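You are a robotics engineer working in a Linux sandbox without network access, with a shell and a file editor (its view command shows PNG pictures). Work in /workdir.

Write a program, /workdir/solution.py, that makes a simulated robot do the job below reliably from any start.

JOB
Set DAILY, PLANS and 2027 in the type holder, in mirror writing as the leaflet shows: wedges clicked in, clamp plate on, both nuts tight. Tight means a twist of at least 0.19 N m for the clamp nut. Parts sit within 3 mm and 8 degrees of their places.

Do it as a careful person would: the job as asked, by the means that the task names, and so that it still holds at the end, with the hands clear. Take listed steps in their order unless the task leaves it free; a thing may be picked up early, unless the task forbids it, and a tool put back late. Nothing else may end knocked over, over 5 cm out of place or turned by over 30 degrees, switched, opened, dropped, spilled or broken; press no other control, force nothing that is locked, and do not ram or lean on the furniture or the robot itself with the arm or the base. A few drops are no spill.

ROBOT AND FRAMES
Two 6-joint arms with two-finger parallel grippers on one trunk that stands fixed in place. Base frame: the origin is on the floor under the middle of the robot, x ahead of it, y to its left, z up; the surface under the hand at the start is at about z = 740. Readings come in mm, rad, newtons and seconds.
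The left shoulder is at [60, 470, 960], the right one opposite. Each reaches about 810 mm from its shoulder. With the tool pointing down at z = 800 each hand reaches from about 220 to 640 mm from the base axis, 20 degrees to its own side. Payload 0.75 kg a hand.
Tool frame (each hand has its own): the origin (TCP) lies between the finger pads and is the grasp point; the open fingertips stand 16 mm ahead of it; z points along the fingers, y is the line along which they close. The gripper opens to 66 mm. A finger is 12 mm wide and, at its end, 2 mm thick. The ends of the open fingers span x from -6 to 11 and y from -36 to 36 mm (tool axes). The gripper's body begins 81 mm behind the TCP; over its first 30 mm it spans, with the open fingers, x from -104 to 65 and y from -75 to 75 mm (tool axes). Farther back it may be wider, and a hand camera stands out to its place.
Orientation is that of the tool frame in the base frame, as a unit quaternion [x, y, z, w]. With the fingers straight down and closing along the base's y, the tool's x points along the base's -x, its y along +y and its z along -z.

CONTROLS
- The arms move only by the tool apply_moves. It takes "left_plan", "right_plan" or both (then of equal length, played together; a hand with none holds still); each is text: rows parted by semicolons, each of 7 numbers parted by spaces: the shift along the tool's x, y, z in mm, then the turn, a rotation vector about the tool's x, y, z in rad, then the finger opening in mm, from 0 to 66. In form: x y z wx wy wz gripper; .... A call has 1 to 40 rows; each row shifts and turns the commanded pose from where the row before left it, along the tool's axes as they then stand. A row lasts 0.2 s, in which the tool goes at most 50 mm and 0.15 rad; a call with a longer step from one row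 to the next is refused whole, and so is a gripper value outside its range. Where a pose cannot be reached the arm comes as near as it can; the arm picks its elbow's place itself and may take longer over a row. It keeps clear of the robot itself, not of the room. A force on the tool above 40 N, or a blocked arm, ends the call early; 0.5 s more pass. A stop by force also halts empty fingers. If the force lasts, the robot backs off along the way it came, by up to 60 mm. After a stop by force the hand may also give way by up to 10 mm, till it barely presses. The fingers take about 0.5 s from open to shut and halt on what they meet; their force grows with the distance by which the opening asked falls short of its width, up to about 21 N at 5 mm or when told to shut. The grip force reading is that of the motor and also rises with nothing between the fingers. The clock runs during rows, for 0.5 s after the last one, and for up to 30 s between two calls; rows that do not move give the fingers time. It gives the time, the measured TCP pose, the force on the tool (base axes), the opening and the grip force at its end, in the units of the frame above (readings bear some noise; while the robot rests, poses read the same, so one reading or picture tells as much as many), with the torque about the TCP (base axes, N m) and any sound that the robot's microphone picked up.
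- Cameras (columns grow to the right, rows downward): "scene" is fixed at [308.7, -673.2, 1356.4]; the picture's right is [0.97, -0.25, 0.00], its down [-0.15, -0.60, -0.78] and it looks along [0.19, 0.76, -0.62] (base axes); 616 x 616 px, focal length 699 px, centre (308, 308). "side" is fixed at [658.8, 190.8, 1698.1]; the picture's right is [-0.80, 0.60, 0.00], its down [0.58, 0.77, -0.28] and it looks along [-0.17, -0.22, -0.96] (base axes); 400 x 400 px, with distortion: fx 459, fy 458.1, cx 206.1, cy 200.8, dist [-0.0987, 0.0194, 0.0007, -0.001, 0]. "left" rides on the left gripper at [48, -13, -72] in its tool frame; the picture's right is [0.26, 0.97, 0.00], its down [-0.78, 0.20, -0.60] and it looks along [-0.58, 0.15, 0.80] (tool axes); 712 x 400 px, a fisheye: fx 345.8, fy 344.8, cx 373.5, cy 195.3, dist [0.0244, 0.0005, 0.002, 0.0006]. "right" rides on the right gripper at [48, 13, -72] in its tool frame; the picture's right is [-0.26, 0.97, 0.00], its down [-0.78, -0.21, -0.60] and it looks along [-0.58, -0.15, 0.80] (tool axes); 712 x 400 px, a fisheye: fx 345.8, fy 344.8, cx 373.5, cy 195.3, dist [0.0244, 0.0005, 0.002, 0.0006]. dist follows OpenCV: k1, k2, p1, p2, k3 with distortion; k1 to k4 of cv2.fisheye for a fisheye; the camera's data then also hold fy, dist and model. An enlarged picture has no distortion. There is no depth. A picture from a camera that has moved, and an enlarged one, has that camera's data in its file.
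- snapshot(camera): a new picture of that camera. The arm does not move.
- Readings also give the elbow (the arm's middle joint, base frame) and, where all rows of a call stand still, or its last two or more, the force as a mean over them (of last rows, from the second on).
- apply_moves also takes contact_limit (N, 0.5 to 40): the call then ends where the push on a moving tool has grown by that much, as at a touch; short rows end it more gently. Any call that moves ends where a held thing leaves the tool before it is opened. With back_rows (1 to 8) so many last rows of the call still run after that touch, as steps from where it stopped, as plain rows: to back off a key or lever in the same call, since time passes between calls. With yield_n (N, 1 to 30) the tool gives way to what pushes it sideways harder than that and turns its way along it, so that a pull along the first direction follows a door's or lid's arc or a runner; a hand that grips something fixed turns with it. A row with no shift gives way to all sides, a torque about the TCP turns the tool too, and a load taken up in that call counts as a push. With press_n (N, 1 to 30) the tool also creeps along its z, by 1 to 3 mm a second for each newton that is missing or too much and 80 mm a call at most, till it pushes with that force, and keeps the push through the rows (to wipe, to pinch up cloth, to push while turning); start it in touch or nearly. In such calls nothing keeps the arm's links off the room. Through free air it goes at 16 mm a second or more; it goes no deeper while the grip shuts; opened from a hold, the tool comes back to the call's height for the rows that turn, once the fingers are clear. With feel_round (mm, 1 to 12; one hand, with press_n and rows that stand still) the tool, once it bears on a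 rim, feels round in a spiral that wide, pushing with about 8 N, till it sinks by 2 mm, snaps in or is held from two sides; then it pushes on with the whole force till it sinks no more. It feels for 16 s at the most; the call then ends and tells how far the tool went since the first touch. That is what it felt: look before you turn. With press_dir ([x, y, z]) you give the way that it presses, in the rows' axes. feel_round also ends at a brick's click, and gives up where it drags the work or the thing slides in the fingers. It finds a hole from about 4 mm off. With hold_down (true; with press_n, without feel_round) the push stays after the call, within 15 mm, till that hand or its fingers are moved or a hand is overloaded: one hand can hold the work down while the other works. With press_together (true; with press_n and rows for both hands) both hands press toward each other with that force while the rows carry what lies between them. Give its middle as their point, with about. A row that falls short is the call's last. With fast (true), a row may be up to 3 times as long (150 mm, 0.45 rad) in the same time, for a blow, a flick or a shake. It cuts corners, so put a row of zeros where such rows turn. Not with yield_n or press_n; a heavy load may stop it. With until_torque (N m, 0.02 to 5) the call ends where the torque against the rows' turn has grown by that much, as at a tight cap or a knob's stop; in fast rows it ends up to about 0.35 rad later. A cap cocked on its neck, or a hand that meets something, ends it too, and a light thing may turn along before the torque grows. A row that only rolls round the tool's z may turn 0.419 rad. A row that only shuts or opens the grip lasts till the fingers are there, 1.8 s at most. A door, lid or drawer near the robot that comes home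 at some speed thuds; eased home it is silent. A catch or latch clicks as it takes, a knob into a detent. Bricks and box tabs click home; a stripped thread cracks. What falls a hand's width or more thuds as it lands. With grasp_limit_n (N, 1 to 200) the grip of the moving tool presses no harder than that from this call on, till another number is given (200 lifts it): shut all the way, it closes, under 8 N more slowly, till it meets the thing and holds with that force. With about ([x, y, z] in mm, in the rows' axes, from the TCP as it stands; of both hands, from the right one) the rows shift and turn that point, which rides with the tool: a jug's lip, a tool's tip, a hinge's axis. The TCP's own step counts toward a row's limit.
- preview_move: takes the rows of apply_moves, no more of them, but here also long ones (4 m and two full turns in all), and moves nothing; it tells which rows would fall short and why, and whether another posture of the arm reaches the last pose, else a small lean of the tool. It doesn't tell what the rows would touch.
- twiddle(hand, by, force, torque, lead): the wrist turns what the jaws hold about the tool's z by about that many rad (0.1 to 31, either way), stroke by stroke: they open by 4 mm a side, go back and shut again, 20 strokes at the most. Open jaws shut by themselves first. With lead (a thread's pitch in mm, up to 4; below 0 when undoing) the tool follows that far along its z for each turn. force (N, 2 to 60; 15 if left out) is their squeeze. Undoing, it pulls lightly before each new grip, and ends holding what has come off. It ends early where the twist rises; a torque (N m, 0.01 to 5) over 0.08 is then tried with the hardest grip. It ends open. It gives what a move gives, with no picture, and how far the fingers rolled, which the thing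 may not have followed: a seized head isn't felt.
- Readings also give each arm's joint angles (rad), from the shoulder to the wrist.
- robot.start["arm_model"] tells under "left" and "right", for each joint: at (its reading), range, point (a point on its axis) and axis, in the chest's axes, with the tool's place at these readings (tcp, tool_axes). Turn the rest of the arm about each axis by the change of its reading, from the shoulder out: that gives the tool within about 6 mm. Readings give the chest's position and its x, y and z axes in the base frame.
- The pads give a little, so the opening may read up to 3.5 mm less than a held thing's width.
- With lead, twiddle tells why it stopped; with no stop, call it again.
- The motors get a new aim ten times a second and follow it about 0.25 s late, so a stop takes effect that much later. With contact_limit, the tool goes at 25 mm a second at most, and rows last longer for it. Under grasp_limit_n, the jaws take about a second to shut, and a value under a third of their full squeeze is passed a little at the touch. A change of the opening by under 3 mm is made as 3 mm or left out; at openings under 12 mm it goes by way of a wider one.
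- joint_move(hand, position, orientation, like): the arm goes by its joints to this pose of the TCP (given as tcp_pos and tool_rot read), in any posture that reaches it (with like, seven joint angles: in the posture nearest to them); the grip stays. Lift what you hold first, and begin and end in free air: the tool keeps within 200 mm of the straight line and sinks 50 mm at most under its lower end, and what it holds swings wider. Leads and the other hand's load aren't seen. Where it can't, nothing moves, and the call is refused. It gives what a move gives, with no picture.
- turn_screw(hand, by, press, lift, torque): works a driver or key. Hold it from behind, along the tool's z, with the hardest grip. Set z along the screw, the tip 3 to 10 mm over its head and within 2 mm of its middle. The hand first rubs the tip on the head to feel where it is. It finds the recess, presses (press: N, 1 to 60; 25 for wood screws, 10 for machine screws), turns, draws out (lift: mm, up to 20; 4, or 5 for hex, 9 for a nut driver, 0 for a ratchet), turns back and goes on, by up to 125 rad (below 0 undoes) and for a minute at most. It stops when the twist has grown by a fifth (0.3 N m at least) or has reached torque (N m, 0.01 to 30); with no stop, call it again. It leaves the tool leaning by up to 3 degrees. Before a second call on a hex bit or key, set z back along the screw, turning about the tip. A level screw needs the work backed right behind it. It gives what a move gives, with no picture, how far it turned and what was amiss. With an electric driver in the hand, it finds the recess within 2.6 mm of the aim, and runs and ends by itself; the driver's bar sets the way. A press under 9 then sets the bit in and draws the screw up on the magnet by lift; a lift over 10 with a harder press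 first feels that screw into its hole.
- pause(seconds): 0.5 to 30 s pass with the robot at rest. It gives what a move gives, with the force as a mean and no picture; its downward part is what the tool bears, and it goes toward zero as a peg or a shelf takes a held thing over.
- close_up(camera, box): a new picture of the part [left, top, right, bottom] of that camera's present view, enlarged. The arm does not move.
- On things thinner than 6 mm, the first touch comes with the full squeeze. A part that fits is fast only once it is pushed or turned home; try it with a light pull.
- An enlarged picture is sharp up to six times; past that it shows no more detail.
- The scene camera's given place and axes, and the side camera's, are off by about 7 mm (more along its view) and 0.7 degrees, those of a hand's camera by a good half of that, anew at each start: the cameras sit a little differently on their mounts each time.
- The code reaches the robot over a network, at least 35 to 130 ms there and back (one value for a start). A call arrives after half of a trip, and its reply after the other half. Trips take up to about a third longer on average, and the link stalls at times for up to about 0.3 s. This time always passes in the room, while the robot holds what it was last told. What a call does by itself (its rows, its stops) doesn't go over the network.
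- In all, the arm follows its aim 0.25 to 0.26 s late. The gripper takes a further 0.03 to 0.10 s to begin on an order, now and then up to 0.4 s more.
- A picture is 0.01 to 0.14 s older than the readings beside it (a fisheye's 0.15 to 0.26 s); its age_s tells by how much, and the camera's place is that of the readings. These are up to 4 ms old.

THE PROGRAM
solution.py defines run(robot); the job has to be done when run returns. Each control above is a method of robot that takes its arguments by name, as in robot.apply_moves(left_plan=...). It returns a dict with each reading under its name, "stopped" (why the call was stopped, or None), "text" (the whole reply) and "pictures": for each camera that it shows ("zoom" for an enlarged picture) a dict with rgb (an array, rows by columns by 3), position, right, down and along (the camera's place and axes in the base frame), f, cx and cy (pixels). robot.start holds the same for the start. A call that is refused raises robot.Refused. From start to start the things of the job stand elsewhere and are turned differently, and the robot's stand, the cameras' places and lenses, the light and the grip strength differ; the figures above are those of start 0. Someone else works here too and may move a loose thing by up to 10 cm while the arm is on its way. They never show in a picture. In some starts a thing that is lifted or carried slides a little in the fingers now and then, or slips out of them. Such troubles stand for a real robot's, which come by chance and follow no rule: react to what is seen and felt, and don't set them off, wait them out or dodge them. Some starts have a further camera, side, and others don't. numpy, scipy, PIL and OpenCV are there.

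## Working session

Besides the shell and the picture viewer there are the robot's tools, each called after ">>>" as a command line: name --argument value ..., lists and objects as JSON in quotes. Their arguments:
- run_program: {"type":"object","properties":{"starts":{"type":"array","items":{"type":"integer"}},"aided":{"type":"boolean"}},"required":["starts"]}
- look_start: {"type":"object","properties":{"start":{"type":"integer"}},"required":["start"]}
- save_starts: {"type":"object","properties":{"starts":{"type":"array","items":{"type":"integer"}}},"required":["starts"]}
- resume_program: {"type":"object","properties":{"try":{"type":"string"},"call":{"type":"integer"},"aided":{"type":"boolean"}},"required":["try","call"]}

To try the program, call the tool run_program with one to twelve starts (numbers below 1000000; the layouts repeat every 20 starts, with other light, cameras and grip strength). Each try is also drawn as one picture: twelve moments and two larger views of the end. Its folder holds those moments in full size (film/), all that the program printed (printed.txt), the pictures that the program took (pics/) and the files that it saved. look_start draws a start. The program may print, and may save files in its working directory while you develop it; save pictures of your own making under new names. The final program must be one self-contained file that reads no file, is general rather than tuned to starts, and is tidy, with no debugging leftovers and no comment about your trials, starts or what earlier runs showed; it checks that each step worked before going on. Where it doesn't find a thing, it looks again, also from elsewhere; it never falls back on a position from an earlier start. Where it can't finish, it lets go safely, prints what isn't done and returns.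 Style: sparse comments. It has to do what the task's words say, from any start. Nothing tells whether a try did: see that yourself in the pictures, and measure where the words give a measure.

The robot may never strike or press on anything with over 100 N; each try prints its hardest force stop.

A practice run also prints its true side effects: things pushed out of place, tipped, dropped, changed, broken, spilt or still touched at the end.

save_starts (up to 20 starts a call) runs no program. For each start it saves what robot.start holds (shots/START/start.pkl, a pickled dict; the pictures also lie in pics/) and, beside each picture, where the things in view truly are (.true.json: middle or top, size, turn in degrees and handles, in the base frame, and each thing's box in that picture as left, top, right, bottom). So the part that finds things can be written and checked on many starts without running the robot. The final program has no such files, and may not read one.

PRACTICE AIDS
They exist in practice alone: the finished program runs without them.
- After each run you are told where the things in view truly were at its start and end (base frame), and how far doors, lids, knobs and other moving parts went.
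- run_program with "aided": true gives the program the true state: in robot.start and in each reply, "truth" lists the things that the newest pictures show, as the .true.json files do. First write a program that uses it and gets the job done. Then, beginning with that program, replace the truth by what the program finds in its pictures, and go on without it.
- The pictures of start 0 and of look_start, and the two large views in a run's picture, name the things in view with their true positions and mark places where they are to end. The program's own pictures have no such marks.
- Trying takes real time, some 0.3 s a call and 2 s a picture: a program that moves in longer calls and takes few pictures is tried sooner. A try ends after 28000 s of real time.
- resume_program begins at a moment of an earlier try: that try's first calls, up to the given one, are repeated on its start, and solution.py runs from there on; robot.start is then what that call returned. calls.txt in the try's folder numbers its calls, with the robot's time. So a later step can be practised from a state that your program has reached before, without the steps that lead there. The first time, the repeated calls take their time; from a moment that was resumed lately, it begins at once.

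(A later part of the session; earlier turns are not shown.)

```bash
cd /workdir && cat src/c_arm.py
```

```text
JOINTS = [0, 1, 3, 4, 5, 6]
SUBSETS = [np.array([k >> j & 1 for j in range(6)], bool) for k in range(1, 64)]
SCATTER = np.array([1.5, 2.0, 4.0, 3.0, 3.0, 3.0]) * 1e-3
# How far a joint's command has to lead it when it rises and when it falls, and by how much that may vary.
LEADS = np.array([[6, -8, -3, 5, 2, 5], [-6, -38, -19, -1, -3, -5]]) * 1e-3
LEADS_VARY = np.array([7, 12, 11, 7, 9, 7]) * 1e-3
LEARNING = np.array([0.5, 0.6, 0.3, 0.25, 0.25, 0.2])
STIFFNESS = np.array([43, 265, 227, 10.4, 37, 10.4])
STRAIGHT_ELBOW = 0.197
LOCAL_ERROR = spread(1.5, 1.5, 1.5, 0.008, 0.008, 0.008)
MIDDLE = [173, 0, 573, 400]
FINGERTIPS = np.array([0, 0, TIP])


class Interrupted(Failed):
    pass


class Arm:
    """One arm: its kinematics, an estimate of where its hand truly is, and moves that allow for its friction."""

    def __init__(self, robot, side):
        self.robot, self.side, self.sign = robot, side, 1 if side == 'right' else -1
        model, chest = robot.start['arm_model'][side], np.array(robot.start['chest position'])
        self.at, self.limits = np.array(model['at'])[JOINTS], np.array(model['range'])[JOINTS]
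        self.points, self.axes = np.array(model['point'])[JOINTS] + chest, np.array(model['axis'])[JOINTS]
        self.axes /= np.linalg.norm(self.axes, axis=1, keepdims=True)
        self.home = pose(Rotation.from_matrix(np.transpose(model['tool_axes'])).as_matrix(), model['tcp'] + chest)
        self.snaps = 0
        self.read(robot.start)
        self.command, self.asked = self.chain(self.q), min(self.opening, 66)
        self.mount = inv(self.command) @ stated_pose(robot.start['pictures'][side])
        self.rising, self.falling, self.way = *LEADS, np.ones(6)
        # Joint offsets, the holder's place and yaw in the base frame, and a local error of the tool.
        self.state = np.r_[np.zeros(6), WORKSPACE, np.zeros(7)]
        self.cov = block_diag(spread(0.007, 0.006, 0.009, 0.05, 0.03, 0.04), spread(10, 10, 3.5, 0.03), LOCAL_ERROR)
        self.last_look = self.command
        self.part, self.held, self.calibrated = None, None, False

    def read(self, reply):
        self.reply, self.opening = reply, reply[self.side + '_opening']
        self.snaps += 'snap' in reply.get('text', '').partition('heard')[2]
        q = np.array(reply[self.side + '_joint angles'])[JOINTS]
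        T, J = self.chain(q, True)
        self.q = q + J[:3].T @ np.linalg.solve(J[:3] @ J[:3].T + 1e3 * np.eye(3), reply[self.side + '_tcp_pos'] - T[:3, 3])

    def chain(self, q, jacobian=False):
        T, axes, points = np.eye(4), [], []
        for axis, point, R in zip(self.axes, self.points, rotm(self.axes * (q - self.at)[:, None])):
            axes.append(T[:3, :3] @ axis)
            points.append(apply(T, point))
            T = T @ pose(R, point - R @ point)
        T = T @ self.home
        return (T, np.vstack([np.cross(axes, T[:3, 3] - points).T, np.transpose(axes)])) if jacobian else T

    def inverse(self, T, q):
        q, weight = np.array(q), np.array([1, 1, 1, 200, 200, 200.0])
        for _ in range(40):
            now, J = self.chain(q, True)
            error, J = weight * np.r_[T[:3, 3] - now[:3, 3], rotv(T[:3, :3] @ now[:3, :3].T)], J * weight[:, None]
            if np.abs(error).max() < 0.005:
                break
            step = np.linalg.solve(J.T @ J + 4 * np.eye(6), J.T @ error)
            q += step * min(1, 0.3 / np.abs(step).max())
            q[2] = max(q[2], STRAIGHT_ELBOW + 0.02)
        return q

    def tool_at(self, q, state=None):
        state = self.state if state is None else state
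        return nudged(inv(flat(*state[6:10])) @ self.chain(q + state[:6]), state[10:])

    @property
    def tool(self):
        return self.tool_at(self.q)

    def solve(self, goal, near=None):
        T, offsets = flat(*self.state[6:10]) @ nudged(goal, -self.state[10:]), self.state[:6]
        if near is not None:
            return self.inverse(T, near + offsets) - offsets
        x, y = (T[:3, 3] - 200 * T[:3, 2] - self.points[0])[:2]
        waist, roll = self.axes[0, 2] * (np.arctan2(y, x) + np.array([0, np.pi - heading_of(T)]))
        q = self.inverse(T, [waist, 0.6, 1.2, 0, 1.2, roll]) - offsets
        return np.r_[q[:5], wrap(q[5])]

    def room(self, goal):
        """How far the arm is from being stretched, from a joint's limit and from a straight wrist (rad)."""
        q = self.solve(goal)
        if np.abs(untwist(inv(goal) @ self.tool_at(q))).max() > 0.1:
            return -1.0
        limit = np.minimum(q - self.limits[:, 0], self.limits[:, 1] - q).min()
        return min(q[2] - STRAIGHT_ELBOW, 3 * limit + 0.25, q[4] + 0.2)

    def send(self, commands, **options):
        rows = []
        for T in commands:
            whole = untwist(inv(self.command) @ T)
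            n = int(max(np.linalg.norm(whole[:3]) / 49, np.linalg.norm(whole[3:]) / 0.148)) + 1
            for k in range(n):
                row = np.round(untwist(inv(self.command) @ T) / (n - k), 5)
                self.command = self.command @ twist(row)
                rows.append(' '.join('%.5f' % v for v in row) + ' %.1f' % self.asked)
        for k in range(0, len(rows), 40):
            self.read(self.robot.apply_moves(**{self.side + '_plan': '; '.join(rows[k:k + 40])}, **options))
            if self.reply['stopped'] or 'out of reach' in self.reply['text']:
                self.command = self.chain(self.at_ease())
                raise Interrupted(self.reply['stopped'] or 'a pose was out of reach')

    def load(self, q):
        """Sag and friction of the two joints at the shoulder grow with the hand's distance from it."""
        lever = np.linalg.norm((self.chain(q)[:3, 3] - self.points[0])[:2]) / 600
        return np.array([lever, lever, 1, 1, 1, 1])

    def at_ease(self):
        return self.q + (self.rising + self.falling) / 2 * self.load(self.q)

    def anchor(self):
        """Makes the commanded pose known exactly, by one absolute move on the spot."""
        q = self.at_ease()
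        self.command = self.chain(q)
        orientation = Rotation.from_matrix(self.command[:3, :3]).as_quat()
        self.read(self.robot.joint_move(hand=self.side, position=self.command[:3, 3].tolist(),
                                        orientation=orientation.tolist(), like=np.insert(q, 2, 0).tolist()))

    def follow(self, path, still=0, push=None):
        """Plays joint angles as rows. Against something, push gives the joints' further leads at the end;
        in free air, what is left of the error corrects the usual leads."""
        if (np.abs(path - self.limits.mean(1)) > np.ptp(self.limits, axis=1) / 2).any():
            raise Failed('a pose is out of reach')
        band = (self.rising - self.falling) / 4
        lead = (self.inverse(self.command, self.q) - self.q) / self.load(self.q)
        lead = np.clip(lead, self.falling + band, self.rising - band)
        commands, before, moved = [], self.q, np.zeros(6, bool)
        for k, q in enumerate(path, 1):
            moving = np.abs(q - before) > 2e-5
            self.way = np.where(moving, np.sign(q - before), self.way)
            lead = np.where(moving, np.where(self.way > 0, self.rising, self.falling), lead)
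            commands.append(self.chain(q + lead * self.load(q) + (0 if push is None else push * k / len(path))))
            before, moved = q, moved | moving
        self.send(commands + commands[-1:] * still)
        if push is None:
            change = moved * np.clip(LEARNING * (path[-1] - self.q), -0.008, 0.008)
            leads = [self.rising + change * (self.way > 0), self.falling + change * (self.way < 0)]
            rising, falling = np.clip(leads, LEADS - LEADS_VARY, LEADS + LEADS_VARY)
            crossed = np.maximum(falling + 0.003 - rising, 0)
            self.rising, self.falling = rising + crossed * (self.way < 0), falling - crossed * (self.way > 0)

    def line(self, q, goal, pace):
        """Joint angles that take the TCP along a straight line while the wrist's joints turn evenly."""
        start, change = self.tool_at(q)[:3, 3], self.solve(goal) - q
        way = goal[:3, 3] - start
        n = int(max(np.linalg.norm(way) / pace, np.abs(change).max() / 0.1)) + 3
        shares = [s * s * (3 - 2 * s) for s in np.arange(1, n + 1) / n]
        return [self.solve(pose(self.tool_at(q + s * change)[:3, :3], start + s * way), q + s * change) for s in shares]

    def go(self, *goals, pace=22.0):
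        path = [self.q]
        for goal in goals:
            path += self.line(path[-1], goal, pace)
        self.follow(path[1:], 1)

    def miss(self, goal, point, q=None):
        now = self.tool if q is None else self.tool_at(q)
        return np.r_[apply(goal, point) - apply(now, point), np.degrees(rotv(goal[:3, :3] @ now[:3, :3].T))]

    def leads_for(self, force, point):
        T, J = self.chain(self.q + self.state[:6], True)
        force = rotm([0, 0, self.state[9]]) @ force
        return J.T @ np.r_[force, np.cross(T[:3, :3] @ point, force)] / 1000 / STIFFNESS

    def step(self, goal, point, tolerance, force=None):
        """A short move by those joints that are worth moving; tolerance is in mm and degrees at the point.
        A move that is to touch something names the force (N) that the point adds."""
        exact = self.solve(goal, self.q)
        J = np.stack([self.miss(goal, point, exact + 1e-3 * e) for e in np.eye(6)], 1) * 1e3 / np.c_[tolerance]
        options = []
        for subset in SUBSETS:
            q = self.q.copy()
            q[subset] = exact[subset] - np.linalg.lstsq(J[:, subset], J[:, ~subset] @ (q - exact)[~subset], None)[0]
            scatter = subset * SCATTER * np.where((q - self.q) * self.way < 0, 1.6, 1)
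            options.append((np.square(J @ (q - exact)).sum() + np.square(J * scatter).sum(), q))
        change = min(options, key=lambda option: option[0])[1] - self.q
        n = int(np.clip(max(np.abs(change).max() / 0.016, np.linalg.norm(force or 0) / 4), 2, 7)) + 1
        self.follow([self.q + change * k / n for k in range(1, n + 1)], 0, force and self.leads_for(force, point))

    def settle(self, goal, point, tolerance, tries=5):
        for _ in range(tries):
            if (np.abs(self.miss(goal, point)) <= tolerance).all():
                break
            self.step(goal, point, tolerance)
        return np.abs(self.miss(goal, point) / tolerance).max()

    def grip(self, opening):
        self.asked = opening
        self.send([self.command] * 2)

    def roll(self, angle, pace, opening=None, **options):
        """Rolls the hand about its own axis, after any change of the grip. Returns why the call was stopped, if it was."""
        n, changing = int(abs(angle) / pace) + 1, opening not in (None, self.asked)
        self.asked = opening or self.asked
        rows = ['0 0 0 0 0 %.5f %.1f' % (a, self.asked) for a in [0] * 2 * changing + [angle / n] * n]
        self.read(self.robot.apply_moves(**{self.side + '_plan': '; '.join(rows)}, **options))
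        self.command = self.chain(self.at_ease()) if self.reply['stopped'] else self.command @ flat(0, 0, 0, angle)
        return self.reply['stopped'] or ''

    def lift_off(self, opening, rise):
        self.asked = opening
        self.send([self.chain(self.at_ease())] * 2)
        self.go(shift(z=rise) @ self.tool, pace=6)
        self.anchor()

    def lean_on(self, force):
        """Adds a force (N) at the fingertips to the command, against something that is fixed."""
        self.send([self.chain(self.inverse(self.command, self.q) + self.leads_for(force, FINGERTIPS))])

    @property
    def torque(self):
        """What the wrist's motor puts into a roll, its own friction included (N m)."""
        return -self.chain(self.q)[:3, 2] @ self.reply[self.side + '_moment']

    def look(self, box=None):
        reply = self.robot.close_up(camera=self.side, box=box) if box else self.robot.snapshot(camera=self.side)
        picture, now = reply['pictures']['zoom' if box else self.side], self.chain(self.q)
        moved = untwist(inv(self.last_look) @ now)
        kept = np.exp(-0.03 - np.linalg.norm(moved[:3]) / 150 - np.linalg.norm(moved[3:]) / 0.6)
        scale = np.r_[np.ones(10), np.full(6, kept)]
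        self.state, self.cov, self.last_look = self.state * scale, self.cov * np.outer(scale, scale), now
        self.cov[6:, 6:] += block_diag(spread(0.3, 0.3, 0, 0.002), (1 - kept ** 2) * LOCAL_ERROR)
        view = View(picture, self.tool @ self.mount)
        view.cover_fingers(self.tool, self.opening)
        return view

    def register(self, view, outlines):
        """Corrects the estimate of the hand's pose by outlines of known place; False if they don't fit the view."""
        steps = np.diag(np.sqrt(np.diag(self.cov))) * 0.01
        J = np.stack([untwist(self.tool @ inv(self.tool_at(self.q, self.state + s))) / s.sum() for s in steps], 1)
        expected = J @ self.cov @ J.T
        per_mm = view.picture['f'] / view.camera[2, 3]
        searches = ((4, 0), (10, 0)) if np.trace(expected[:2, :2]) < 30 else ((10, 0), (18, 0), (18, -12), (18, 12))
        fits = [view.fit(outlines, shift(z=z), 4 * expected, int(per_mm * reach) + 2) for reach, z in searches]
        T, cov, count, share = max(fits, key=lambda fit: fit[2])
        if count < 25 or share < (0.3 if np.linalg.norm(apply(T, self.tool[:3, 3]) - self.tool[:3, 3]) < 2 else 0.4):
            return False
        gain = self.cov @ J.T @ np.linalg.inv(expected + 6 * cov + spread(0.15, 0.15, 0.3, 0.006, 0.006, 0.002))
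        self.state = self.state + gain @ untwist(T)
        self.cov = (np.eye(16) - gain @ J) @ self.cov
        view.camera = self.tool @ self.mount
        return True

    def calibrate(self, view):
        """Finds the camera's true place on the hand from the two fingertips against a bright ground."""
        self.mount = inv(self.chain(self.q)) @ stated_pose(view.picture)
        view.camera = self.tool @ self.mount
        tips = np.array([(6, side * (self.opening / 2 + 0.2), TIP) for side in (-1, 1)])
        found = [view.fingertip(self.tool @ shift(*tip), side) for side, tip in zip((-1, 1), tips)]
        fit = least_squares(lambda d: (view.pixels(tips - d, self.tool) - found).ravel(), np.zeros(3))
        if np.abs(fit.fun).max() > 5 or np.linalg.norm(fit.x) > 20:
            return False
        self.mount, self.calibrated = shift(*fit.x) @ self.mount, True
        view.camera = self.tool @ self.mount
        return True
```

```bash
cd /workdir && sed -n 1,400p src/d_job.py
```

```text
TYPE = [KINDS[name] for name in GLYPHS]
FAMILIES = (TYPE, [KINDS['wedge']], [KINDS['nut']], [KINDS['plate']])
TRAVEL_HEIGHT = 92.0
FINE = np.array([0.8, 0.8, 1.2, 1.5, 1.0, 1.0])
FAIR = np.array([1.5, 1.5, 2.5, 2.0, 2.0, 2.0])
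TOUCH = (0, 0, 0)
PLATE_PLACE = flat(0, -56.7, BED, -np.pi / 2)
NUT_SEAT, NUT_FLATS, THREAD, FIRST_ROLL = BED + 4, 21.3, 38.0, -2.77
TIGHT, ROLL_FRICTION = 0.19, 0.07
SEARCH = np.vstack([np.zeros((2, 2)), circle(0, 0, 1.2, 6), circle(0, 0, 2.3, 9)])
BACK_OF_MAT = 198.0
FIRST_SPOTS = ((-12, 190), (-12, 285), (115, 215))
FARTHER_SPOTS = (((150, 290), (150, 160)), ((0, 30), (70, 90), (-100, 70)),
                 ((-100, 210), (-90, 340), (20, 380), (115, 330), (130, 75)))
NEEDED = [name for _, text in ROWS for name in text] + ['wedge'] * 3 + ['plate'] + ['nut'] * 2


class Part:
    def __init__(self, kind, T):
        self.kind, self.pose, self.landmark = kind, T, None
        self.fitted, self.secured, self.turned = False, False, 0.0

    @property
    def xy(self):
        return self.pose[:2, 3]

    @property
    def on_holder(self):
        return (np.abs(self.xy) - 14 < HALF_SIZE).all()


def grasp(heading, lean, ahead, height, at=(0, 0)):
    """A tool pose in a part's frame, with the fingertips at a height and a little ahead of a point."""
    a = np.radians(heading)
    return tips_at([at[0] + ahead * np.cos(a), at[1] + ahead * np.sin(a), height], leaning(heading, lean))


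def usual_grasp(kind, heading, lean):
    holds = {'wedge': (1.5, 9.5), 'nut': (2, 4.5), 'plate': (3.5, 9, KNOB), 'stray': (0, 1.5 + lean / 10)}
    return grasp(heading, lean, *holds.get(kind.name, (3, 18)))


def gripped_width(kind, local):
    return 14.0 if kind.size.max() > 100 else kind.size[np.abs(local[:2, 1]).argmax()]


def hand_points(opening):
    """Points on the fingers, the front of the gripper's body and the camera, in the tool's frame."""
    edges = [((x, y, TIP), (far_x, far_y, -45)) for x, far_x in ((6, 22), (0, 0), (-6, -32)) for y, far_y in ((0, 0), (2, 25))]
    edges += [((x, 25, -45), (x, 62, -52)) for x in (-20, 0, 22)]
    finger = np.vstack([np.linspace(a, b, 9) for a, b in edges]) + [0, opening / 2, 0]
    body = raised(np.moveaxis(np.mgrid[-104:66:13, -75:76:15], 0, -1).reshape(-1, 2), -81.0)
    return np.vstack([finger, finger * [1, -1, 1], body, np.linspace((64, -34, -59), (64, 34, -59), 5)])


class Job:
    def __init__(self, robot):
        self.robot = robot
        self.right, self.left = Arm(robot, 'right'), Arm(robot, 'left')
        self.parts, self.rows, self.views, self.doubtful = [], [[] for _ in ROWS], [], []

    def other(self, arm):
        return self.left if arm is self.right else self.right

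    # Getting about and seeing

    def viewpoint(self, arm, x, y, z):
        poses = [tips_at([x, y, z], leaning(heading * arm.sign, 33)) for heading in (90, 75, 60, 45)]
        return next((T for T in poses if arm.room(T) > 0.42), poses[-1])

    def travel(self, arm, goal):
        """Up, across and down to a pose of the tool."""
        now = arm.tool
        height = max(TRAVEL_HEIGHT, min(now[2, 3], goal[2, 3]))
        arm.go(*[shift(z=height - T[2, 3]) @ T for T in (now, goal) if T[2, 3] < height - 3], goal)

    def approach(self, arm, goal, opening):
        """As travel, but directly where the hand is close by already."""
        arm.asked = opening
        if np.linalg.norm((arm.tool - goal)[:2, 3]) < 30:
            arm.go(goal)
        else:
            self.travel(arm, goal)

    def park(self, arm):
        goal = self.viewpoint(arm, -70, -290 * arm.sign, 140)
        if np.linalg.norm(arm.tool[:3, 3] - goal[:3, 3]) > 40:
            self.travel(arm, goal)
            arm.anchor()

    def cover(self, view, holder):
        for part in self.parts:
            if part.fitted:
                view.cover(part.kind.corners(1.5), holder @ part.pose, FITTED)

    def look(self, arm, box=None):
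        view = arm.look(box)
        self.cover(view, np.eye(4))
        if arm.part:
            view.cover(arm.part.kind.corners(3), arm.tool @ arm.held, HELD)
        return view

    def outlines(self):
        return [HOLDER] + [part.landmark for part in self.parts if part.landmark]

    def check(self, arm):
        """Takes the hand's pose from the holder, and that of what it holds from the same picture."""
        view = self.look(arm)
        known = arm.register(view, self.outlines())
        if arm.part:
            kind = arm.part.kind
            turn = 0.03 if kind.period > 1 else 0.001
            T, alike = view.locate(kind, arm.tool @ arm.held, spread(2, 2, 1.5, 0.03, 0.02, turn), 6)
            if alike < kind.enough:
                raise Failed('%s is not in the hand as it was taken' % kind.name)
            arm.held = inv(arm.tool) @ T
        if not known:
            raise Failed('the holder is not where it was')
        return view

    def take_bearings(self, arm):
        self.park(self.other(arm))
        arm.asked = 66
        if arm.calibrated:
            arm.cov[6:10, 6:10] += spread(5, 5, 0, 0.06)
            self.travel(arm, self.viewpoint(arm, 0, -15 * arm.sign, 110))
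            if arm.register(self.look(arm), self.outlines()):
                return
        for x, y in ((-10, -30), (-40, 40), (-30, -110), (50, -80), (-100, 0)):
            arm.asked = 66
            self.travel(arm, self.viewpoint(arm, x, y * arm.sign, 170))
            view, before = arm.look(), arm.state.copy()
            found = view.find_holder([x, y * arm.sign])
            self.cover(view, found)
            found, _, count, share = view.fit(self.outlines(), found, spread(6, 6, 8, 0.04, 0.04, 0.05), 10)
            if count < 120 or share < 0.38:
                continue
            holder = flat(*arm.state[6:10]) @ flat(*found[:2, 3], 0, yaw_of(found))
            arm.state[6:10] = *holder[:3, 3], yaw_of(holder)
            arm.asked = 44
            for x in (0, 12, -12):
                arm.go(self.viewpoint(arm, x, -15 * arm.sign, 100))
                if arm.calibrated or arm.calibrate(arm.look([243, 20, 503, 280])):
                    if arm.register(self.look(arm), self.outlines()):
                        return
            arm.state = before
        raise Failed('the type holder was not found')

    def note(self, view):
        """Lists the loose parts that stand upright on the mat in a view, save where a part could not be taken."""
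        for family in FAMILIES:
            for kind, T, _ in view.detect(family, view.camera[:2, 3], 150):
                part = Part(kind, flat(*T[:2, 3], 0, yaw_of(T)))
                if not part.on_holder and T[0, 3] < BACK_OF_MAT and all(np.linalg.norm(xy - part.xy) > 20 for xy in self.doubtful):
                    self.parts = [p for p in self.parts if np.linalg.norm(p.xy - part.xy) > 15] + [part]

    def missing(self):
        names = [part.kind.name for part in self.parts]
        return [name for name in sorted(set(NEEDED)) if names.count(name) < NEEDED.count(name)]

    def survey(self, arm, spots):
        self.park(self.other(arm))
        arm.asked = 66
        for x, y in spots:
            self.travel(arm, self.viewpoint(arm, x, -y * arm.sign, 150))
            self.views.append(arm.look(MIDDLE))
            self.note(self.views[-1])

    def take_stock(self):
        """Finds the holder and all loose parts afresh, looking farther afield for any that are missing."""
        self.parts, self.views = [part for part in self.parts if part.fitted], []
        for arm in (self.left, self.right):
            self.take_bearings(arm)
            self.survey(arm, FIRST_SPOTS)
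        for part in [p for p in self.parts if p.kind.name == 'nut' and p.fitted and not p.secured]:
            if not self.on_stud(part, 9):
                self.parts.remove(part)
        for spots in FARTHER_SPOTS:
            for arm in (self.right, self.left):
                if self.missing():
                    self.survey(arm, spots)
        for name in self.missing():
            self.rescue(KINDS[name])
        self.doubtful = []
        if self.missing():
            raise Failed('%s not found' % ', '.join(self.missing()))

    def measure(self, view, part, slack=4.5):
        """Where a fitted part lies, or None if it isn't seen at its place and height."""
        T, alike = view.locate(part.kind, part.pose, spread(2, 2, 0.01, 0.01, 0.01, 0.04), 8)
        rise = view.refine(part.kind, T, spread(2, 2, 4, 0.01, 0.01, 0.04))[0][2, 3] - T[2, 3]
        return T if alike > part.kind.enough and abs(rise) < slack else None

    # Taking and letting go

    def ground(self, X, ignore=None):
        """The height of the mat, the holder, the leaflet or a part under each of some points."""
        heights, parts = np.maximum(0, 2.5 * (X[:, 0] - BACK_OF_MAT)), [p for p in self.parts if p is not ignore]
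        boxes = [(p.pose, p.kind.size[:2] / 2, p.kind.top) for p in parts]
        boxes += [(p.pose @ shift(*KNOB), (7, 7), 16) for p in parts if p.kind.name == 'plate']
        boxes += [(flat(*(a + b)[:2] / 2), (b - a)[:2] / 2, b[2]) for a, b in HOLDER.bars] + [(np.eye(4), HALF_SIZE, RAIL)]
        for T, half, top in boxes + [(flat(*stud), (3, 3), STUD_TOP) for stud in STUDS]:
            heights = np.maximum(heights, (T[2, 3] + top) * (np.abs(apply(inv(T), X)[:, :2]) - 2 < half).all(1))
        return heights

    def clearance(self, tool, opening, ignore):
        X = apply(tool, hand_points(opening))
        return (X[:, 2] - self.ground(X, ignore)).min()

    def opening_for(self, arm, part, T, local):
        """The widest useful opening with which a grasp of the part at T is reached without touching anything."""
        width = gripped_width(part.kind, local)
        if arm.room(T @ local) > 0.42:
            return next((width + gap for gap in (21, 15, 10) if self.clearance(T @ local, width + gap, part) > 0.5), None)

    def fetch(self, name, options):
        """Chooses a loose part and the first arm and grasp that reach it; if none does, it is moved to a better place."""
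        parts = sorted((p for p in self.parts if p.kind.name == name and not p.fitted), key=lambda p: p.xy[1])
        for _ in range(4):
            for part in parts:
                part.pose = flat(*part.pose[:3, 3], wrap(yaw_of(part.pose), part.kind.period))
                for arm, local in options(part):
                    if self.opening_for(arm, part, part.pose, local):
                        return arm, part, local
            self.relocate(parts[0], dict(options(parts[0])))
        raise Failed('%s lies where it cannot be taken' % name)

    def free_place(self, arm, part, grasps):
        """A clear spot on the mat for the part that allows the grasps, as nearly square to the holder as may be."""
        spots = [(x, -y * arm.sign) for x in range(-45, 125, 15) for y in range(145, 335, 15)]
        spots.sort(key=lambda xy: np.linalg.norm(np.subtract(xy, [0, -220 * arm.sign])))
        reach = np.linalg.norm(part.kind.size[:2]) / 2
        for gap in (20, 10):
            clear = [xy for xy in spots if all(
                np.linalg.norm(np.maximum(np.abs(apply(inv(p.pose), [*xy, 0])[:2]) - p.kind.size[:2] / 2, 0)) > reach + gap
                for p in self.parts if p is not part) and abs(xy[1]) > HALF_SIZE[1] + reach + gap]
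            for yaw in np.radians(sorted(range(-180, 180, 30), key=abs)):
                for T in (flat(*xy, 0, yaw) for xy in clear[::max(1, len(clear) // 12)]):
                    if all(self.opening_for(arm, part, T, local) for local in grasps):
                        return T

    def put_down(self, arm, T):
        if T is None:
            raise Failed('there is no place to put %s down' % arm.part.kind.name)
        goal = T @ inv(arm.held)
        self.travel(arm, shift(z=36) @ goal)
        arm.settle(shift(z=16) @ goal, FINGERTIPS, FAIR, 2)
        for z in (4, -1):
            arm.step(shift(z=z) @ goal, FINGERTIPS, FAIR, TOUCH)
        self.release(arm, T, arm.opening + 12, 40)

    def relocate(self, part, arms, wanted=()):
        """Moves a part to a clear spot, where it can also be taken with the wanted grasps.
        If it is hemmed in, the fingers may ease a neighbour aside."""
        options = []
        for arm, side, skew, lean in product(arms, range(4), (0, 9), (0, 14, 28, 38)):
            local = usual_grasp(part.kind, 90 * side + skew, lean)
            room = min(arm.room(part.pose @ local), 1)
            overlap = max(0, 0.5 - self.clearance(part.pose @ local, gripped_width(part.kind, local) + 10, part))
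            T = self.free_place(arm, part, [local, *wanted]) if room > 0.42 and overlap < 15 else None
            if T is not None:
                cost = overlap + 0.1 * skew + abs(wrap(yaw_of(T), part.kind.period)) - 0.2 * room
                options.append((cost, len(options), arm, local, T))
        if not options:
            raise Failed('%s is out of reach' % part.kind.name)
        arm, local, T = min(options)[2:]
        self.pick(arm, part, local)
        self.put_down(arm, T)

    def free_hands(self):
        for arm in (self.right, self.left):
            if arm.opening < 5 or arm.asked > 0:
                arm.part = None
            if arm.tool[2, 3] < TRAVEL_HEIGHT - 10:
                if not arm.part and 5 < arm.opening < 32:
                    arm.grip(arm.opening + 10)
                arm.go(shift(z=TRAVEL_HEIGHT - arm.tool[2, 3]) @ arm.tool, pace=10)
            arm.anchor()
            if arm.part:
                self.put_down(arm, self.free_place(arm, arm.part, [inv(arm.held)]))

    def recover(self):
        self.free_hands()
        self.rows = [[part for part in row if part.fitted] for row in self.rows]
        self.take_stock()

    def sight(self, arm, part):
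        kind, view = part.kind, self.check(arm) if part.fitted else self.look(arm)
        turn = 0.05 if kind.period > 1 else 0.001
        for z in (0, 7, -7):
            T, alike = view.locate(kind, shift(z=z) @ part.pose, spread(3, 3, 5, 0.01, 0.01, turn), 8 if part.fitted else 20)
            if alike > (kind.enough if part.fitted else kind.plain):
                return flat(*T[:2, 3], FLOOR if part.fitted else T[2, 3], yaw_of(T))
        self.doubtful.append(part.xy)
        raise Failed('%s is not where it was' % kind.name)

    def feel(self, arm, part, local):
        """The pose of a stray part, at the height where the open fingers touch the ground beside it."""
        arm.settle(shift(z=30) @ part.pose @ local, FINGERTIPS, FAIR, 3)
        for z in (10, -14):
            arm.step(shift(z=z) @ part.pose @ local, FINGERTIPS, FAIR, TOUCH)
        return flat(*part.xy, apply(arm.tool, hand_points(arm.opening))[:, 2].min(), yaw_of(part.pose))

    def pick(self, arm, part, local):
        kind, width, stray = part.kind, gripped_width(part.kind, local), part.kind.name == 'stray'
        self.park(self.other(arm))
        arm.asked = 36 if part.fitted else self.opening_for(arm, part, part.pose, local) or width + 10
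        self.travel(arm, shift(z=max(32, 50 - apply(local, FINGERTIPS)[2])) @ part.pose @ local)
        part.pose = self.feel(arm, part, local) if stray else self.sight(arm, part)
        goal = part.pose @ local
        arm.settle(shift(z=20) @ goal, FINGERTIPS, FAIR * 1.3, 3)
        arm.step(shift(z=3) @ goal, FINGERTIPS, FAIR)
        arm.settle(goal, FINGERTIPS, np.array([1.4, 1.4, 1.5 if kind in TYPE else 1.2, 2, 2, 2]), 4)
        held = inv(arm.tool) @ part.pose
        arm.grip(0)
        if abs(arm.opening + 1.5 - width) > (9 if stray else 3):
            self.doubtful.append(part.xy)
            raise Failed('no grip on %s' % kind.name)
        if kind.name not in ('nut', 'plate'):
            axis = np.abs(held[1, :2]).argmax()
            across = held[:3, axis] * np.sign(held[1, axis])
            held[:3, :3] = rotm(np.cross(across, [0, 1, 0])) @ held[:3, :3]
        middle = apply(held, [*(KNOB if kind.name == 'plate' else (0, 0)), apply(local, FINGERTIPS)[2]])
        arm.part, arm.held, part.fitted, part.landmark = part, shift(y=-middle[1]) @ held, False, None

    def release(self, arm, T, opening, rise=35):
        part = arm.part
        arm.grip(opening)
        arm.part, part.pose = None, T
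        part.fitted = part.on_holder
        arm.go(shift(z=rise) @ arm.tool, pace=10)

    # Parts that have fallen

    def strays(self, view, kind, base):
        """Unlisted things that may be of a kind, as (misfit, pose, size); those seen upright have no misfit."""
        for part in self.parts:
            if part.kind.shade == kind.shade:
                view.cover(part.kind.corners(1.5), part.pose, FINGER)
        where = view.camera[:2, 3], 150
        found = [(0, T, kind.size[:2]) for _, T, _ in view.detect([kind], *where, base)]
        found += view.patches(kind, base, *where) if kind.name not in ('nut', 'plate') else []
        return [stray for stray in found if stray[1][0, 3] < BACK_OF_MAT]

    def inspect(self, arm, kind, xy):
        """Looks down on a spot, and aslant if that shows too little. Returns the stray part there, if any, and whether
        it is upright; its y is the way along which it would have to be tipped."""
        base, found = self.ground(np.array([[*xy, 0]]))[0], []
        self.park(self.other(arm))
        arm.asked = 66
        for x, y in ((-10, 8), (-50, 0), (-10, -40), (25, 25)):
            self.travel(arm, self.viewpoint(arm, xy[0] + x, xy[1] + y * arm.sign, base + 95))
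            view = arm.look(MIDDLE)
            self.note(view)
            if kind.name not in self.missing():
                return None, True
            found += [stray for stray in self.strays(view, kind, base) if np.linalg.norm(stray[1][:2, 3] - xy) < 35]
            if any(stray[0] < 8 for stray in found):
                break
        if not found:
            return None, False
        misfit, T, size = min(found, key=lambda stray: stray[0])
        yaws = wrap(yaw_of(T) + np.array([0, np.pi / 2]), np.pi)
        k = min(0, 1, key=lambda k: (min(abs(size[1 - k] - kind.size[2]), 3), abs(yaws[k])))
        box, T = Kind('stray', (size[k], size[1 - k], 25), 25.0, kind.shade, 0, kind.outlines, np.pi), flat(*T[:2, 3], 0, yaws[k])
        return Part(box, shift(z=np.median(self.ground(apply(T, box.corners())))) @ T), misfit == 0

    def stand_up(self, kind, xy):
        """Moves a stray part to a clear place. There the hand takes it leaning back and sets it on its rear edge,
        so that it falls onto that end, until it is seen upright."""
        arm = self.left if kind.name == 'plate' or kind.name in GLYPHS and xy[1] > 0 else self.right
        for _ in range(8):
            part, upright = self.inspect(arm, kind, xy)
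            if part is None:
                return
            local = grasp(90 * arm.sign, -35, 0, 7)
            tipped = shift(0, 8 * arm.sign, -3) @ twist([0, 0, 0, 1.22 * arm.sign, 0, 0]) @ shift(y=arm.sign * part.kind.size[1] / 2)
            grasps = () if upright else (local, tipped @ local)
            if upright or part.on_holder or not all(self.opening_for(arm, part, part.pose, g) for g in grasps):
                self.relocate(part, [arm], grasps)
            else:
                self.pick(arm, part, local)
                self.put_down(arm, part.pose @ tipped)
            xy, self.doubtful = part.xy, []

    def rescue(self, kind):
        found, tried = [stray for view in self.views for base in (0, 16, 32) for stray in self.strays(view, kind, base)], []
        for xy in (stray[1][:2, 3] for stray in sorted(found, key=lambda stray: stray[0])):
            if kind.name in self.missing() and len(tried) < 5 and all(np.linalg.norm(xy - other) > 30 for other in tried):
                tried.append(xy)
                self.stand_up(kind, xy)

    # The channels

    def lower_into_channel(self, arm, x, y, nudge=0.0):
        """Dips one edge of the held part into the channel, brings it to the rail and levels the part there.
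        With a nudge, the part comes down that far short of y and first finds what stands ahead of it."""
        def tilted(dx, dy, z):
            return shift(x - CHANNEL + dx, y + dy, z) @ twist([0, 0, 0, 0, -0.12, 0]) @ shift(x=12.5) @ inv(arm.held)
```

```bash
cd /workdir && sed -n 400,770p src/d_job.py
```

```text
        def edge():
            return apply(arm.held, [-12.5, 0, 0])
        self.travel(arm, tilted(3.5, -nudge, 56))
        self.check(arm)
        arm.settle(tilted(3.5, -nudge, 49), edge(), FAIR * [1.3, 1.3, 2, 1, 1, 1], 3)
        ahead, force = (1.0, (0, 0.5, 0)) if nudge else (0, TOUCH)
        for _ in range(3):
            arm.settle(tilted(3.5, -nudge, 27), edge(), FAIR, 2)
            self.check(arm)
            arm.settle(tilted(3.5, -nudge, 23.5), edge(), FINE * [1.5, 2, 1.4, 1.5, 1.5, 1.2], 4)
            if nudge:
                arm.step(tilted(3.5, ahead, 23.5), edge(), FAIR, force)
            arm.step(tilted(3, ahead, 16.5), edge(), FAIR, force)
            arm.step(tilted(-1, ahead, 16), edge(), FAIR, force)
            arm.step(flat(x - 1.5, y + ahead, FLOOR) @ inv(arm.held), edge(), FINE, (*force[:2], -2))
            if (arm.tool @ arm.held)[2, 3] < FLOOR + 4.5:
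                return
            arm.step(shift(z=8) @ arm.tool, edge(), FAIR, TOUCH)
        raise Failed('%s did not go into its channel' % arm.part.kind.name)

    def place_of(self, index, k):
        widths = [KINDS[name].size[1] for name in ROWS[index][1][::-1]]
        return Y_END - sum(widths[:k]) - widths[k] / 2

    def slide(self, arm, index):
        """Pushes the held block, the last of its row, toward the closed end as far as the arm reaches; lets it go."""
        x, row, bottom = ROWS[index][0], self.rows[index], arm.held[:3, 3]

        def at(y):
            return flat(x, y, FLOOR - 1) @ inv(arm.held)

        def now():
            return (arm.tool @ arm.held)[1, 3]
        home = self.place_of(index, len(row) - 1)
        goal = next((y for y in np.arange(home, now(), -1.0) if arm.room(at(y)) > 0.4), now())
        for _ in range(8):
            if now() > goal - 4:
                break
            arm.step(at(min(now() + 14, goal)), bottom, FAIR, (0, 0.5, -1))
        for _ in range(3 if goal == home else 0):
            arm.step(at(home + 1.5), bottom, FAIR, (0, 1.8, -1))
            if now() > home - 0.8:
                break
        self.check(arm)
        T = arm.tool @ arm.held
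        if T[2, 3] > FLOOR + 6 or abs(T[0, 3] - x) > 2.5:
            raise Failed('%s came out of its channel' % arm.part.kind.name)
        self.release(arm, flat(x, T[1, 3], FLOOR), 34)
        for k in range(len(row) - 2, -1, -1):
            packed = row[k + 1].xy[1] + (row[k].kind.size[1] + row[k + 1].kind.size[1]) / 2
            row[k].pose = flat(x, min(max(row[k].xy[1], packed), self.place_of(index, k)), FLOOR)

    def close_row(self, index):
        """Takes the last block again where it stands, and slides the row shut with it."""
        part, x = self.rows[index][-1], ROWS[index][0]
        ends = part.pose, flat(x, self.place_of(index, len(self.rows[index]) - 1), FLOOR)
        options = [(arm, grasp(90 * arm.sign, 35, 3, 18)) for arm in (self.left, self.right)]
        arm, local = max(options, key=lambda o: (min(o[0].room(ends[0] @ o[1]), 0.4), o[0].room(ends[1] @ o[1])))
        self.pick(arm, part, local)
        self.slide(arm, index)

    def slot(self, arm, index, kind, local, packed=False):
        """The y nearest to a row's last block, as it stands or when packed, at which the arm can lower the next one."""
        row, x, half = self.rows[index], ROWS[index][0], kind.size[1] / 2
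        top = Y_END - 7
        if row:
            last = self.place_of(index, len(row) - 1) - 2 if packed else row[-1].xy[1]
            top = last - row[-1].kind.size[1] / 2 - (6 if arm is self.right else 9)
        return next((y for y in np.arange(top - half, Y_STOP + half + 5, -1.0) if arm.room(flat(x, y, FLOOR) @ local) > 0.44), None)

    def set_type(self, index, name):
        def options(part):
            arms = (self.right, self.left) if part.xy[1] < 0 else (self.left, self.right)
            grasps = ((arm, usual_grasp(part.kind, 90 * arm.sign, lean)) for arm in arms for lean in (33, 36, 39))
            return (option for option in grasps if self.slot(option[0], index, part.kind, option[1], True) is not None)
        arm, part, local = self.fetch(name, options)
        if self.slot(arm, index, part.kind, local) is None:
            self.close_row(index)
        y = self.slot(arm, index, part.kind, local)
        if y is None:
            raise Failed('there is no room for %s' % name)
        self.pick(arm, part, local)
        self.lower_into_channel(arm, ROWS[index][0], y)
        self.rows[index].append(part)
        self.slide(arm, index)
        return arm

    def finish_row(self, arm, index):
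        """Checks that every block of a row stands in its place, and makes the row a landmark."""
        x, row = ROWS[index][0], self.rows[index]
        for _ in range(3):
            arm.asked = 66
            self.travel(arm, self.viewpoint(arm, min(x, 30), 10, 115))
            view = self.check(arm)
            poses = [self.measure(view, part) for part in row]
            if any(T is None for T in poses):
                raise Failed('a block of %s is not in its place' % ROWS[index][1])
            for part, T in zip(row, poses):
                part.pose = flat(*T[:2, 3], FLOOR, yaw_of(T))
            if row[-1].xy[1] > self.place_of(index, len(row) - 1) - 1.2:
                for part in row:
                    part.landmark = Edges(apply(part.pose, part.kind.segments), 2.5, 'light', FITTED)
                return
            self.close_row(index)
            self.park(self.other(arm))
        raise Failed('%s could not be pushed together' % ROWS[index][1])

    def set_wedge(self, index, part=None):
        """Lowers a loose wedge into a row, or lifts the given one out and lowers it again."""
        arm, last, local = self.right, self.rows[index][-1], usual_grasp(KINDS['wedge'], 90, 30)
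        x, y = ROWS[index][0], last.xy[1] - last.kind.size[1] / 2 - 11
        part = part or self.fetch('wedge', lambda _: [(arm, local)])[1]
        self.pick(arm, part, local)
        snaps = arm.snaps
        self.lower_into_channel(arm, x, y, 3.5)
        self.release(arm, flat(x, y - 0.5, FLOOR), 34, 30)
        part.secured = arm.snaps > snaps
        return part

    def press_wedge(self, part):
        """Presses the wedge's middle with the shut fingers, harder and harder, until it is heard to snap in."""
        arm, R, corner = self.right, leaning(62, 25), FINGERTIPS + [6, -2, 0]
        edgewise = R @ rotm([0, 0, np.arctan2(-R[1, 0], R[1, 1])])

        def at(z):
            return pose(edgewise, np.r_[part.xy, z] - edgewise @ corner)
        self.park(self.left)
        self.approach(arm, tips_at([*part.xy, 60], R), 0)
        self.check(arm)
        arm.go(at(56))
        arm.settle(at(49), corner, FAIR, 2)
        arm.settle(at(37), corner, FAIR * [1, 1, 1, 1.5, 1.5, 2], 3)
        snaps = arm.snaps
        try:
            for force in (3, 10, 16, 22, 28):
                arm.step(at(BED - 1), corner, FAIR, (0, 0, -force))
                if arm.snaps > snaps or apply(arm.tool, corner)[2] > BED + 6:
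                    break
        finally:
            part.secured = arm.snaps > snaps
        arm.go(at(62), pace=10)

    def wedge_row(self, index):
        wedge = self.placed('wedge', ROWS[index][0]) or self.set_wedge(index)
        for attempt in range(4):
            if attempt == 2 and not wedge.secured:
                self.set_wedge(index, wedge)
            if not wedge.secured:
                self.press_wedge(wedge)
        if not wedge.secured:
            raise Failed('the wedge of %s did not click in' % ROWS[index][1])

    # The clamp

    def set_plate(self):
        def options(part):
            def merit(local):
                ends = part.pose @ local, PLATE_PLACE @ local
                return min(self.left.room(T) for T in ends) - 0.3 * (np.ptp([self.left.solve(T)[5] for T in ends]) > np.pi)
            grasps = sorted((usual_grasp(part.kind, h, 28) for h in range(-20, 110, 3)), key=merit, reverse=True)
            return [(self.left, local) for local in grasps if self.left.room(PLATE_PLACE @ local) > 0.4]
        arm, part, local = self.fetch('plate', options)
        self.pick(arm, part, local)

        def at(z, aside=(0, 0)):
            return shift(*aside, z - BED) @ PLATE_PLACE @ inv(arm.held)

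        def between_holes():
            return apply(arm.held, [14, 0, 0])
        arm.go(shift(z=70) @ arm.tool, at(75), at(60))
        self.check(arm)
        arm.settle(at(47), between_holes(), FAIR, 2)
        for aside in SEARCH[:8] * 1.3:
            self.check(arm)
            arm.settle(at(43.5, aside), between_holes(), np.array([0.7, 0.7, 1.5, 1.2, 1.2, 0.6]))
            for z in (37, 30, BED):
                arm.step(at(z, aside), between_holes(), FINE, TOUCH)
            if (arm.tool @ arm.held)[2, 3] < BED + 6:
                break
            arm.step(at(47), between_holes(), FAIR, TOUCH)
        else:
            raise Failed('the plate did not go over the studs')
        self.release(arm, PLATE_PLACE, 30, 50)
        return part

    def check_plate(self, part):
        arm = self.right
        self.park(self.left)
        self.approach(arm, self.viewpoint(arm, 0, -55, 95), 66)
        T = self.measure(self.check(arm), part)
        if T is None or np.linalg.norm(T[:2, 3] - PLATE_PLACE[:2, 3]) > 3:
            part.fitted = False
            raise Failed('the plate does not lie in its place')
        part.pose = shift(*np.clip(T[:2, 3] - PLATE_PLACE[:2, 3], -0.7, 0.7)) @ PLATE_PLACE
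        part.landmark = Edges(apply(part.pose, part.kind.segments[:4]), 4, 'green', FITTED)

    def start_nut(self, stud):
        """Feels the stud's top with the nut's rim, then seeks the spot where the nut sinks below that height."""
        def options(part):
            return [(self.right, usual_grasp(part.kind, heading, 24)) for heading in (58, 40, 75, 20, 95, 0)]
        arm, part, local = self.fetch('nut', options)
        self.pick(arm, part, local)
        arm.held = arm.held @ flat(0, 0, 0, heading_of(inv(arm.held)) - np.radians(58))

        def at(z, aside=(0, 0)):
            return flat(*np.add(stud, aside), z) @ inv(arm.held)

        def sink(aside, tolerance):
            bottom = arm.held[:3, 3]
            arm.settle(at(top + 2.2, aside), bottom, np.array([tolerance, tolerance, 1.2, 1.5, 1.5, 3]))
            for depth in (2, 5):
                arm.step(at(top - depth, aside), bottom, FINE * [0.6, 0.6, 1, 1, 1.5, 3], TOUCH)
            return (arm.tool @ arm.held)[2, 3]
        top = STUD_TOP + 1
        self.travel(arm, at(60))
        self.check(arm)
        arm.settle(at(48, (0, -6)), arm.held[:3, 3], FAIR, 2)
        self.check(arm)
        top = sink((0, -6), 1.5)
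        for aside in SEARCH if abs(top - STUD_TOP) < 3.5 else ():
            arm.step(shift(z=top + 4 - (arm.tool @ arm.held)[2, 3]) @ arm.tool, arm.held[:3, 3], FAIR, TOUCH)
            if sink(aside, 0.5) < top - 1.7:
                self.check(arm)
                if np.linalg.norm((arm.tool @ arm.held)[:2, 3] - stud) < 3:
                    self.release(arm, flat(*stud, NUT_SEAT + 3.5), 36, 30)
                    return part
        raise Failed('the nut did not go onto its stud')

    def above_nut(self, part, roll):
        """The hand's pose for turning a nut. At no roll the grip lies across the arm's reach."""
        arm = self.right
        x, y = (apply(flat(*arm.state[6:10]), part.pose[:3, 3]) - arm.points[0])[:2]
        for lean in range(15):
            R = leaning(np.degrees(np.arctan2(y, x) - arm.state[9]), lean) @ rotm([0, 0, np.pi])
            T = tips_at([*part.xy, NUT_SEAT + 4 + lean / 7], R)
            if arm.room(T) > 0.5:
                break
        return T @ flat(0, 0, 0, roll)

    def roll_over(self, part):
        return yaw_of(inv(self.above_nut(part, 0)) @ self.right.tool)

    def grip_nut(self, part, roll):
        arm, play = self.right, max(0, 2 - part.turned / 12)
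        goal = shift(z=1.4 * play) @ self.above_nut(part, roll)
        for _ in range(3):
            if arm.roll(arm.solve(goal)[5] - arm.q[5], 0.4, 34) or np.hypot(*arm.miss(goal, FINGERTIPS)[:2]) > 6:
                arm.lift_off(34, goal[2, 3] + 24 - arm.tool[2, 3])
            if arm.tool[2, 3] > goal[2, 3] + 10:
                arm.settle(shift(z=22) @ goal, FINGERTIPS, FAIR * 2, 2)
                self.check(arm)
                arm.settle(shift(z=16) @ goal, FINGERTIPS, FAIR * [1.3, 1.3, 1.6, 1, 1, 2], 4)
            arm.settle(goal, FINGERTIPS, np.array([1.8, 1.8, 2 + 0.4 * play, 2, 2, 4]), 10)
            arm.grip(0)
            if 19 < arm.opening < 26:
                return
            arm.lift_off(34, 24)
        raise Failed('no grip on a nut')

    def on_stud(self, part, slack):
        arm = self.right
        for y in (-75, -95, -60):
            self.travel(arm, self.viewpoint(arm, -0.8 * part.xy[0], y, 85))
            if self.measure(self.check(arm), part, slack) is not None:
                return True
        return False

    def run_down(self, part):
        """Spins a nut stroke by stroke until it bears, and returns a roll at which the fingers lie on its flats."""
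        arm = self.right
        for k in range(26):
            self.grip_nut(part, FIRST_ROLL)
            before, press = arm.q[5], 7 * (k < 2)
            if press:
                arm.lean_on((0, 0, -press))
            stopped = arm.roll(2.4, 0.2, until_torque=0.12)
            part.turned += arm.q[5] - before
            end = self.roll_over(part)
            if stopped or np.linalg.norm(apply(arm.tool, FINGERTIPS)[:2] - part.xy) > 4:
                arm.lift_off(34, 24)
            elif press:
                arm.lean_on((0, 0, press))
            if 'torque' in stopped and end < FIRST_ROLL + 1.2 and part.turned > THREAD - 4:
                return end
        raise Failed('a nut did not run down')

    def twist_nut(self, part, flats):
        """Twists in small steps until, in two strokes running, the nut has stood up to more than the wanted torque.
        A stroke ends at a high torque, or where the fingers ride up from the nut's flats."""
        arm, firm = self.right, 0
        for k in range(10):
            self.grip_nut(part, wrap(flats + 0.08, np.pi / 4) - 0.15)
            twists, openings = [], [arm.opening]
            while len(twists) < 6:
                stopped = arm.roll(0.079, 0.02)
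                twists.append(arm.torque - ROLL_FRICTION)
                openings.append(arm.opening)
                riding = arm.opening > min(openings) + 0.6
                if stopped or riding or max(twists) > 1.8 * TIGHT:
                    break
            flats = self.roll_over(part) - 0.05 - 0.17 * (arm.opening - NUT_FLATS)
            arm.lift_off(34, 24)
            firm = firm + 1 if max(twists) > TIGHT * (1.8 if not riding else 1.2 if k < 4 else 1) else 0
            if firm == 2:
                return True
        return False

    def tighten(self, part):
        arm = self.right
        self.park(self.left)
        self.approach(arm, shift(z=35) @ self.above_nut(part, FIRST_ROLL), 34)
        if not any(self.twist_nut(part, self.run_down(part)) for _ in range(2)):
            raise Failed('a nut could not be twisted tight')
        part.pose = flat(*part.xy, NUT_SEAT)
        part.secured = self.on_stud(part, 4.5)
        if not part.secured:
            raise Failed('a nut is not seen on its seat')

    def set_row(self, index):
        arm = self.right
        for name in ROWS[index][1][::-1][len(self.rows[index]):]:
            arm = self.set_type(index, name)
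        if not self.rows[index][-1].landmark:
            self.finish_row(arm, index)

    def placed(self, name, x):
        return next((p for p in self.parts if p.fitted and p.kind.name == name and abs(p.xy[0] - x) < 15), None)

    def proceed(self):
        for index in range(3):
            self.set_row(index)
        for index in range(3):
            self.wedge_row(index)
        plate = self.placed('plate', 0) or self.set_plate()
        if not plate.landmark:
            self.check_plate(plate)
        for stud in STUDS:
            nut = self.placed('nut', stud[0]) or self.start_nut(stud)
            if not nut.secured:
                self.tighten(nut)
        self.park(self.right)

    def give_up(self):
        for action in (self.free_hands, lambda: self.park(self.right), lambda: self.park(self.left)):
            try:
                action()
            except (Failed, self.robot.Refused) as trouble:
                print('Trouble:', trouble)
        done = [part.kind.name for part in self.parts if part.secured or part.landmark]
        steps = [('setting ' + text, len(row) == len(text) and row[-1].landmark) for row, (_, text) in zip(self.rows, ROWS)]
        steps += [('clicking the wedges in', done.count('wedge') == 3), ('putting the plate on', 'plate' in done),
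                  ('tightening the nuts', done.count('nut') == 2)]
        print('Not done:', ', '.join(name for name, finished in steps if not finished) or 'clearing the hands')

    def work(self, fresh=True):
        setbacks, best = 0, 0
        while setbacks < 4:
            try:
                if fresh:
                    self.recover()
                return self.proceed()
            except (Failed, self.robot.Refused) as trouble:
                print('Trouble:', trouble)
                progress = sum(part.fitted for part in self.parts)
                setbacks, best, fresh = 1 if progress > best else setbacks + 1, max(best, progress), True
        self.give_up()


def run(robot):
    Job(robot).work()
```

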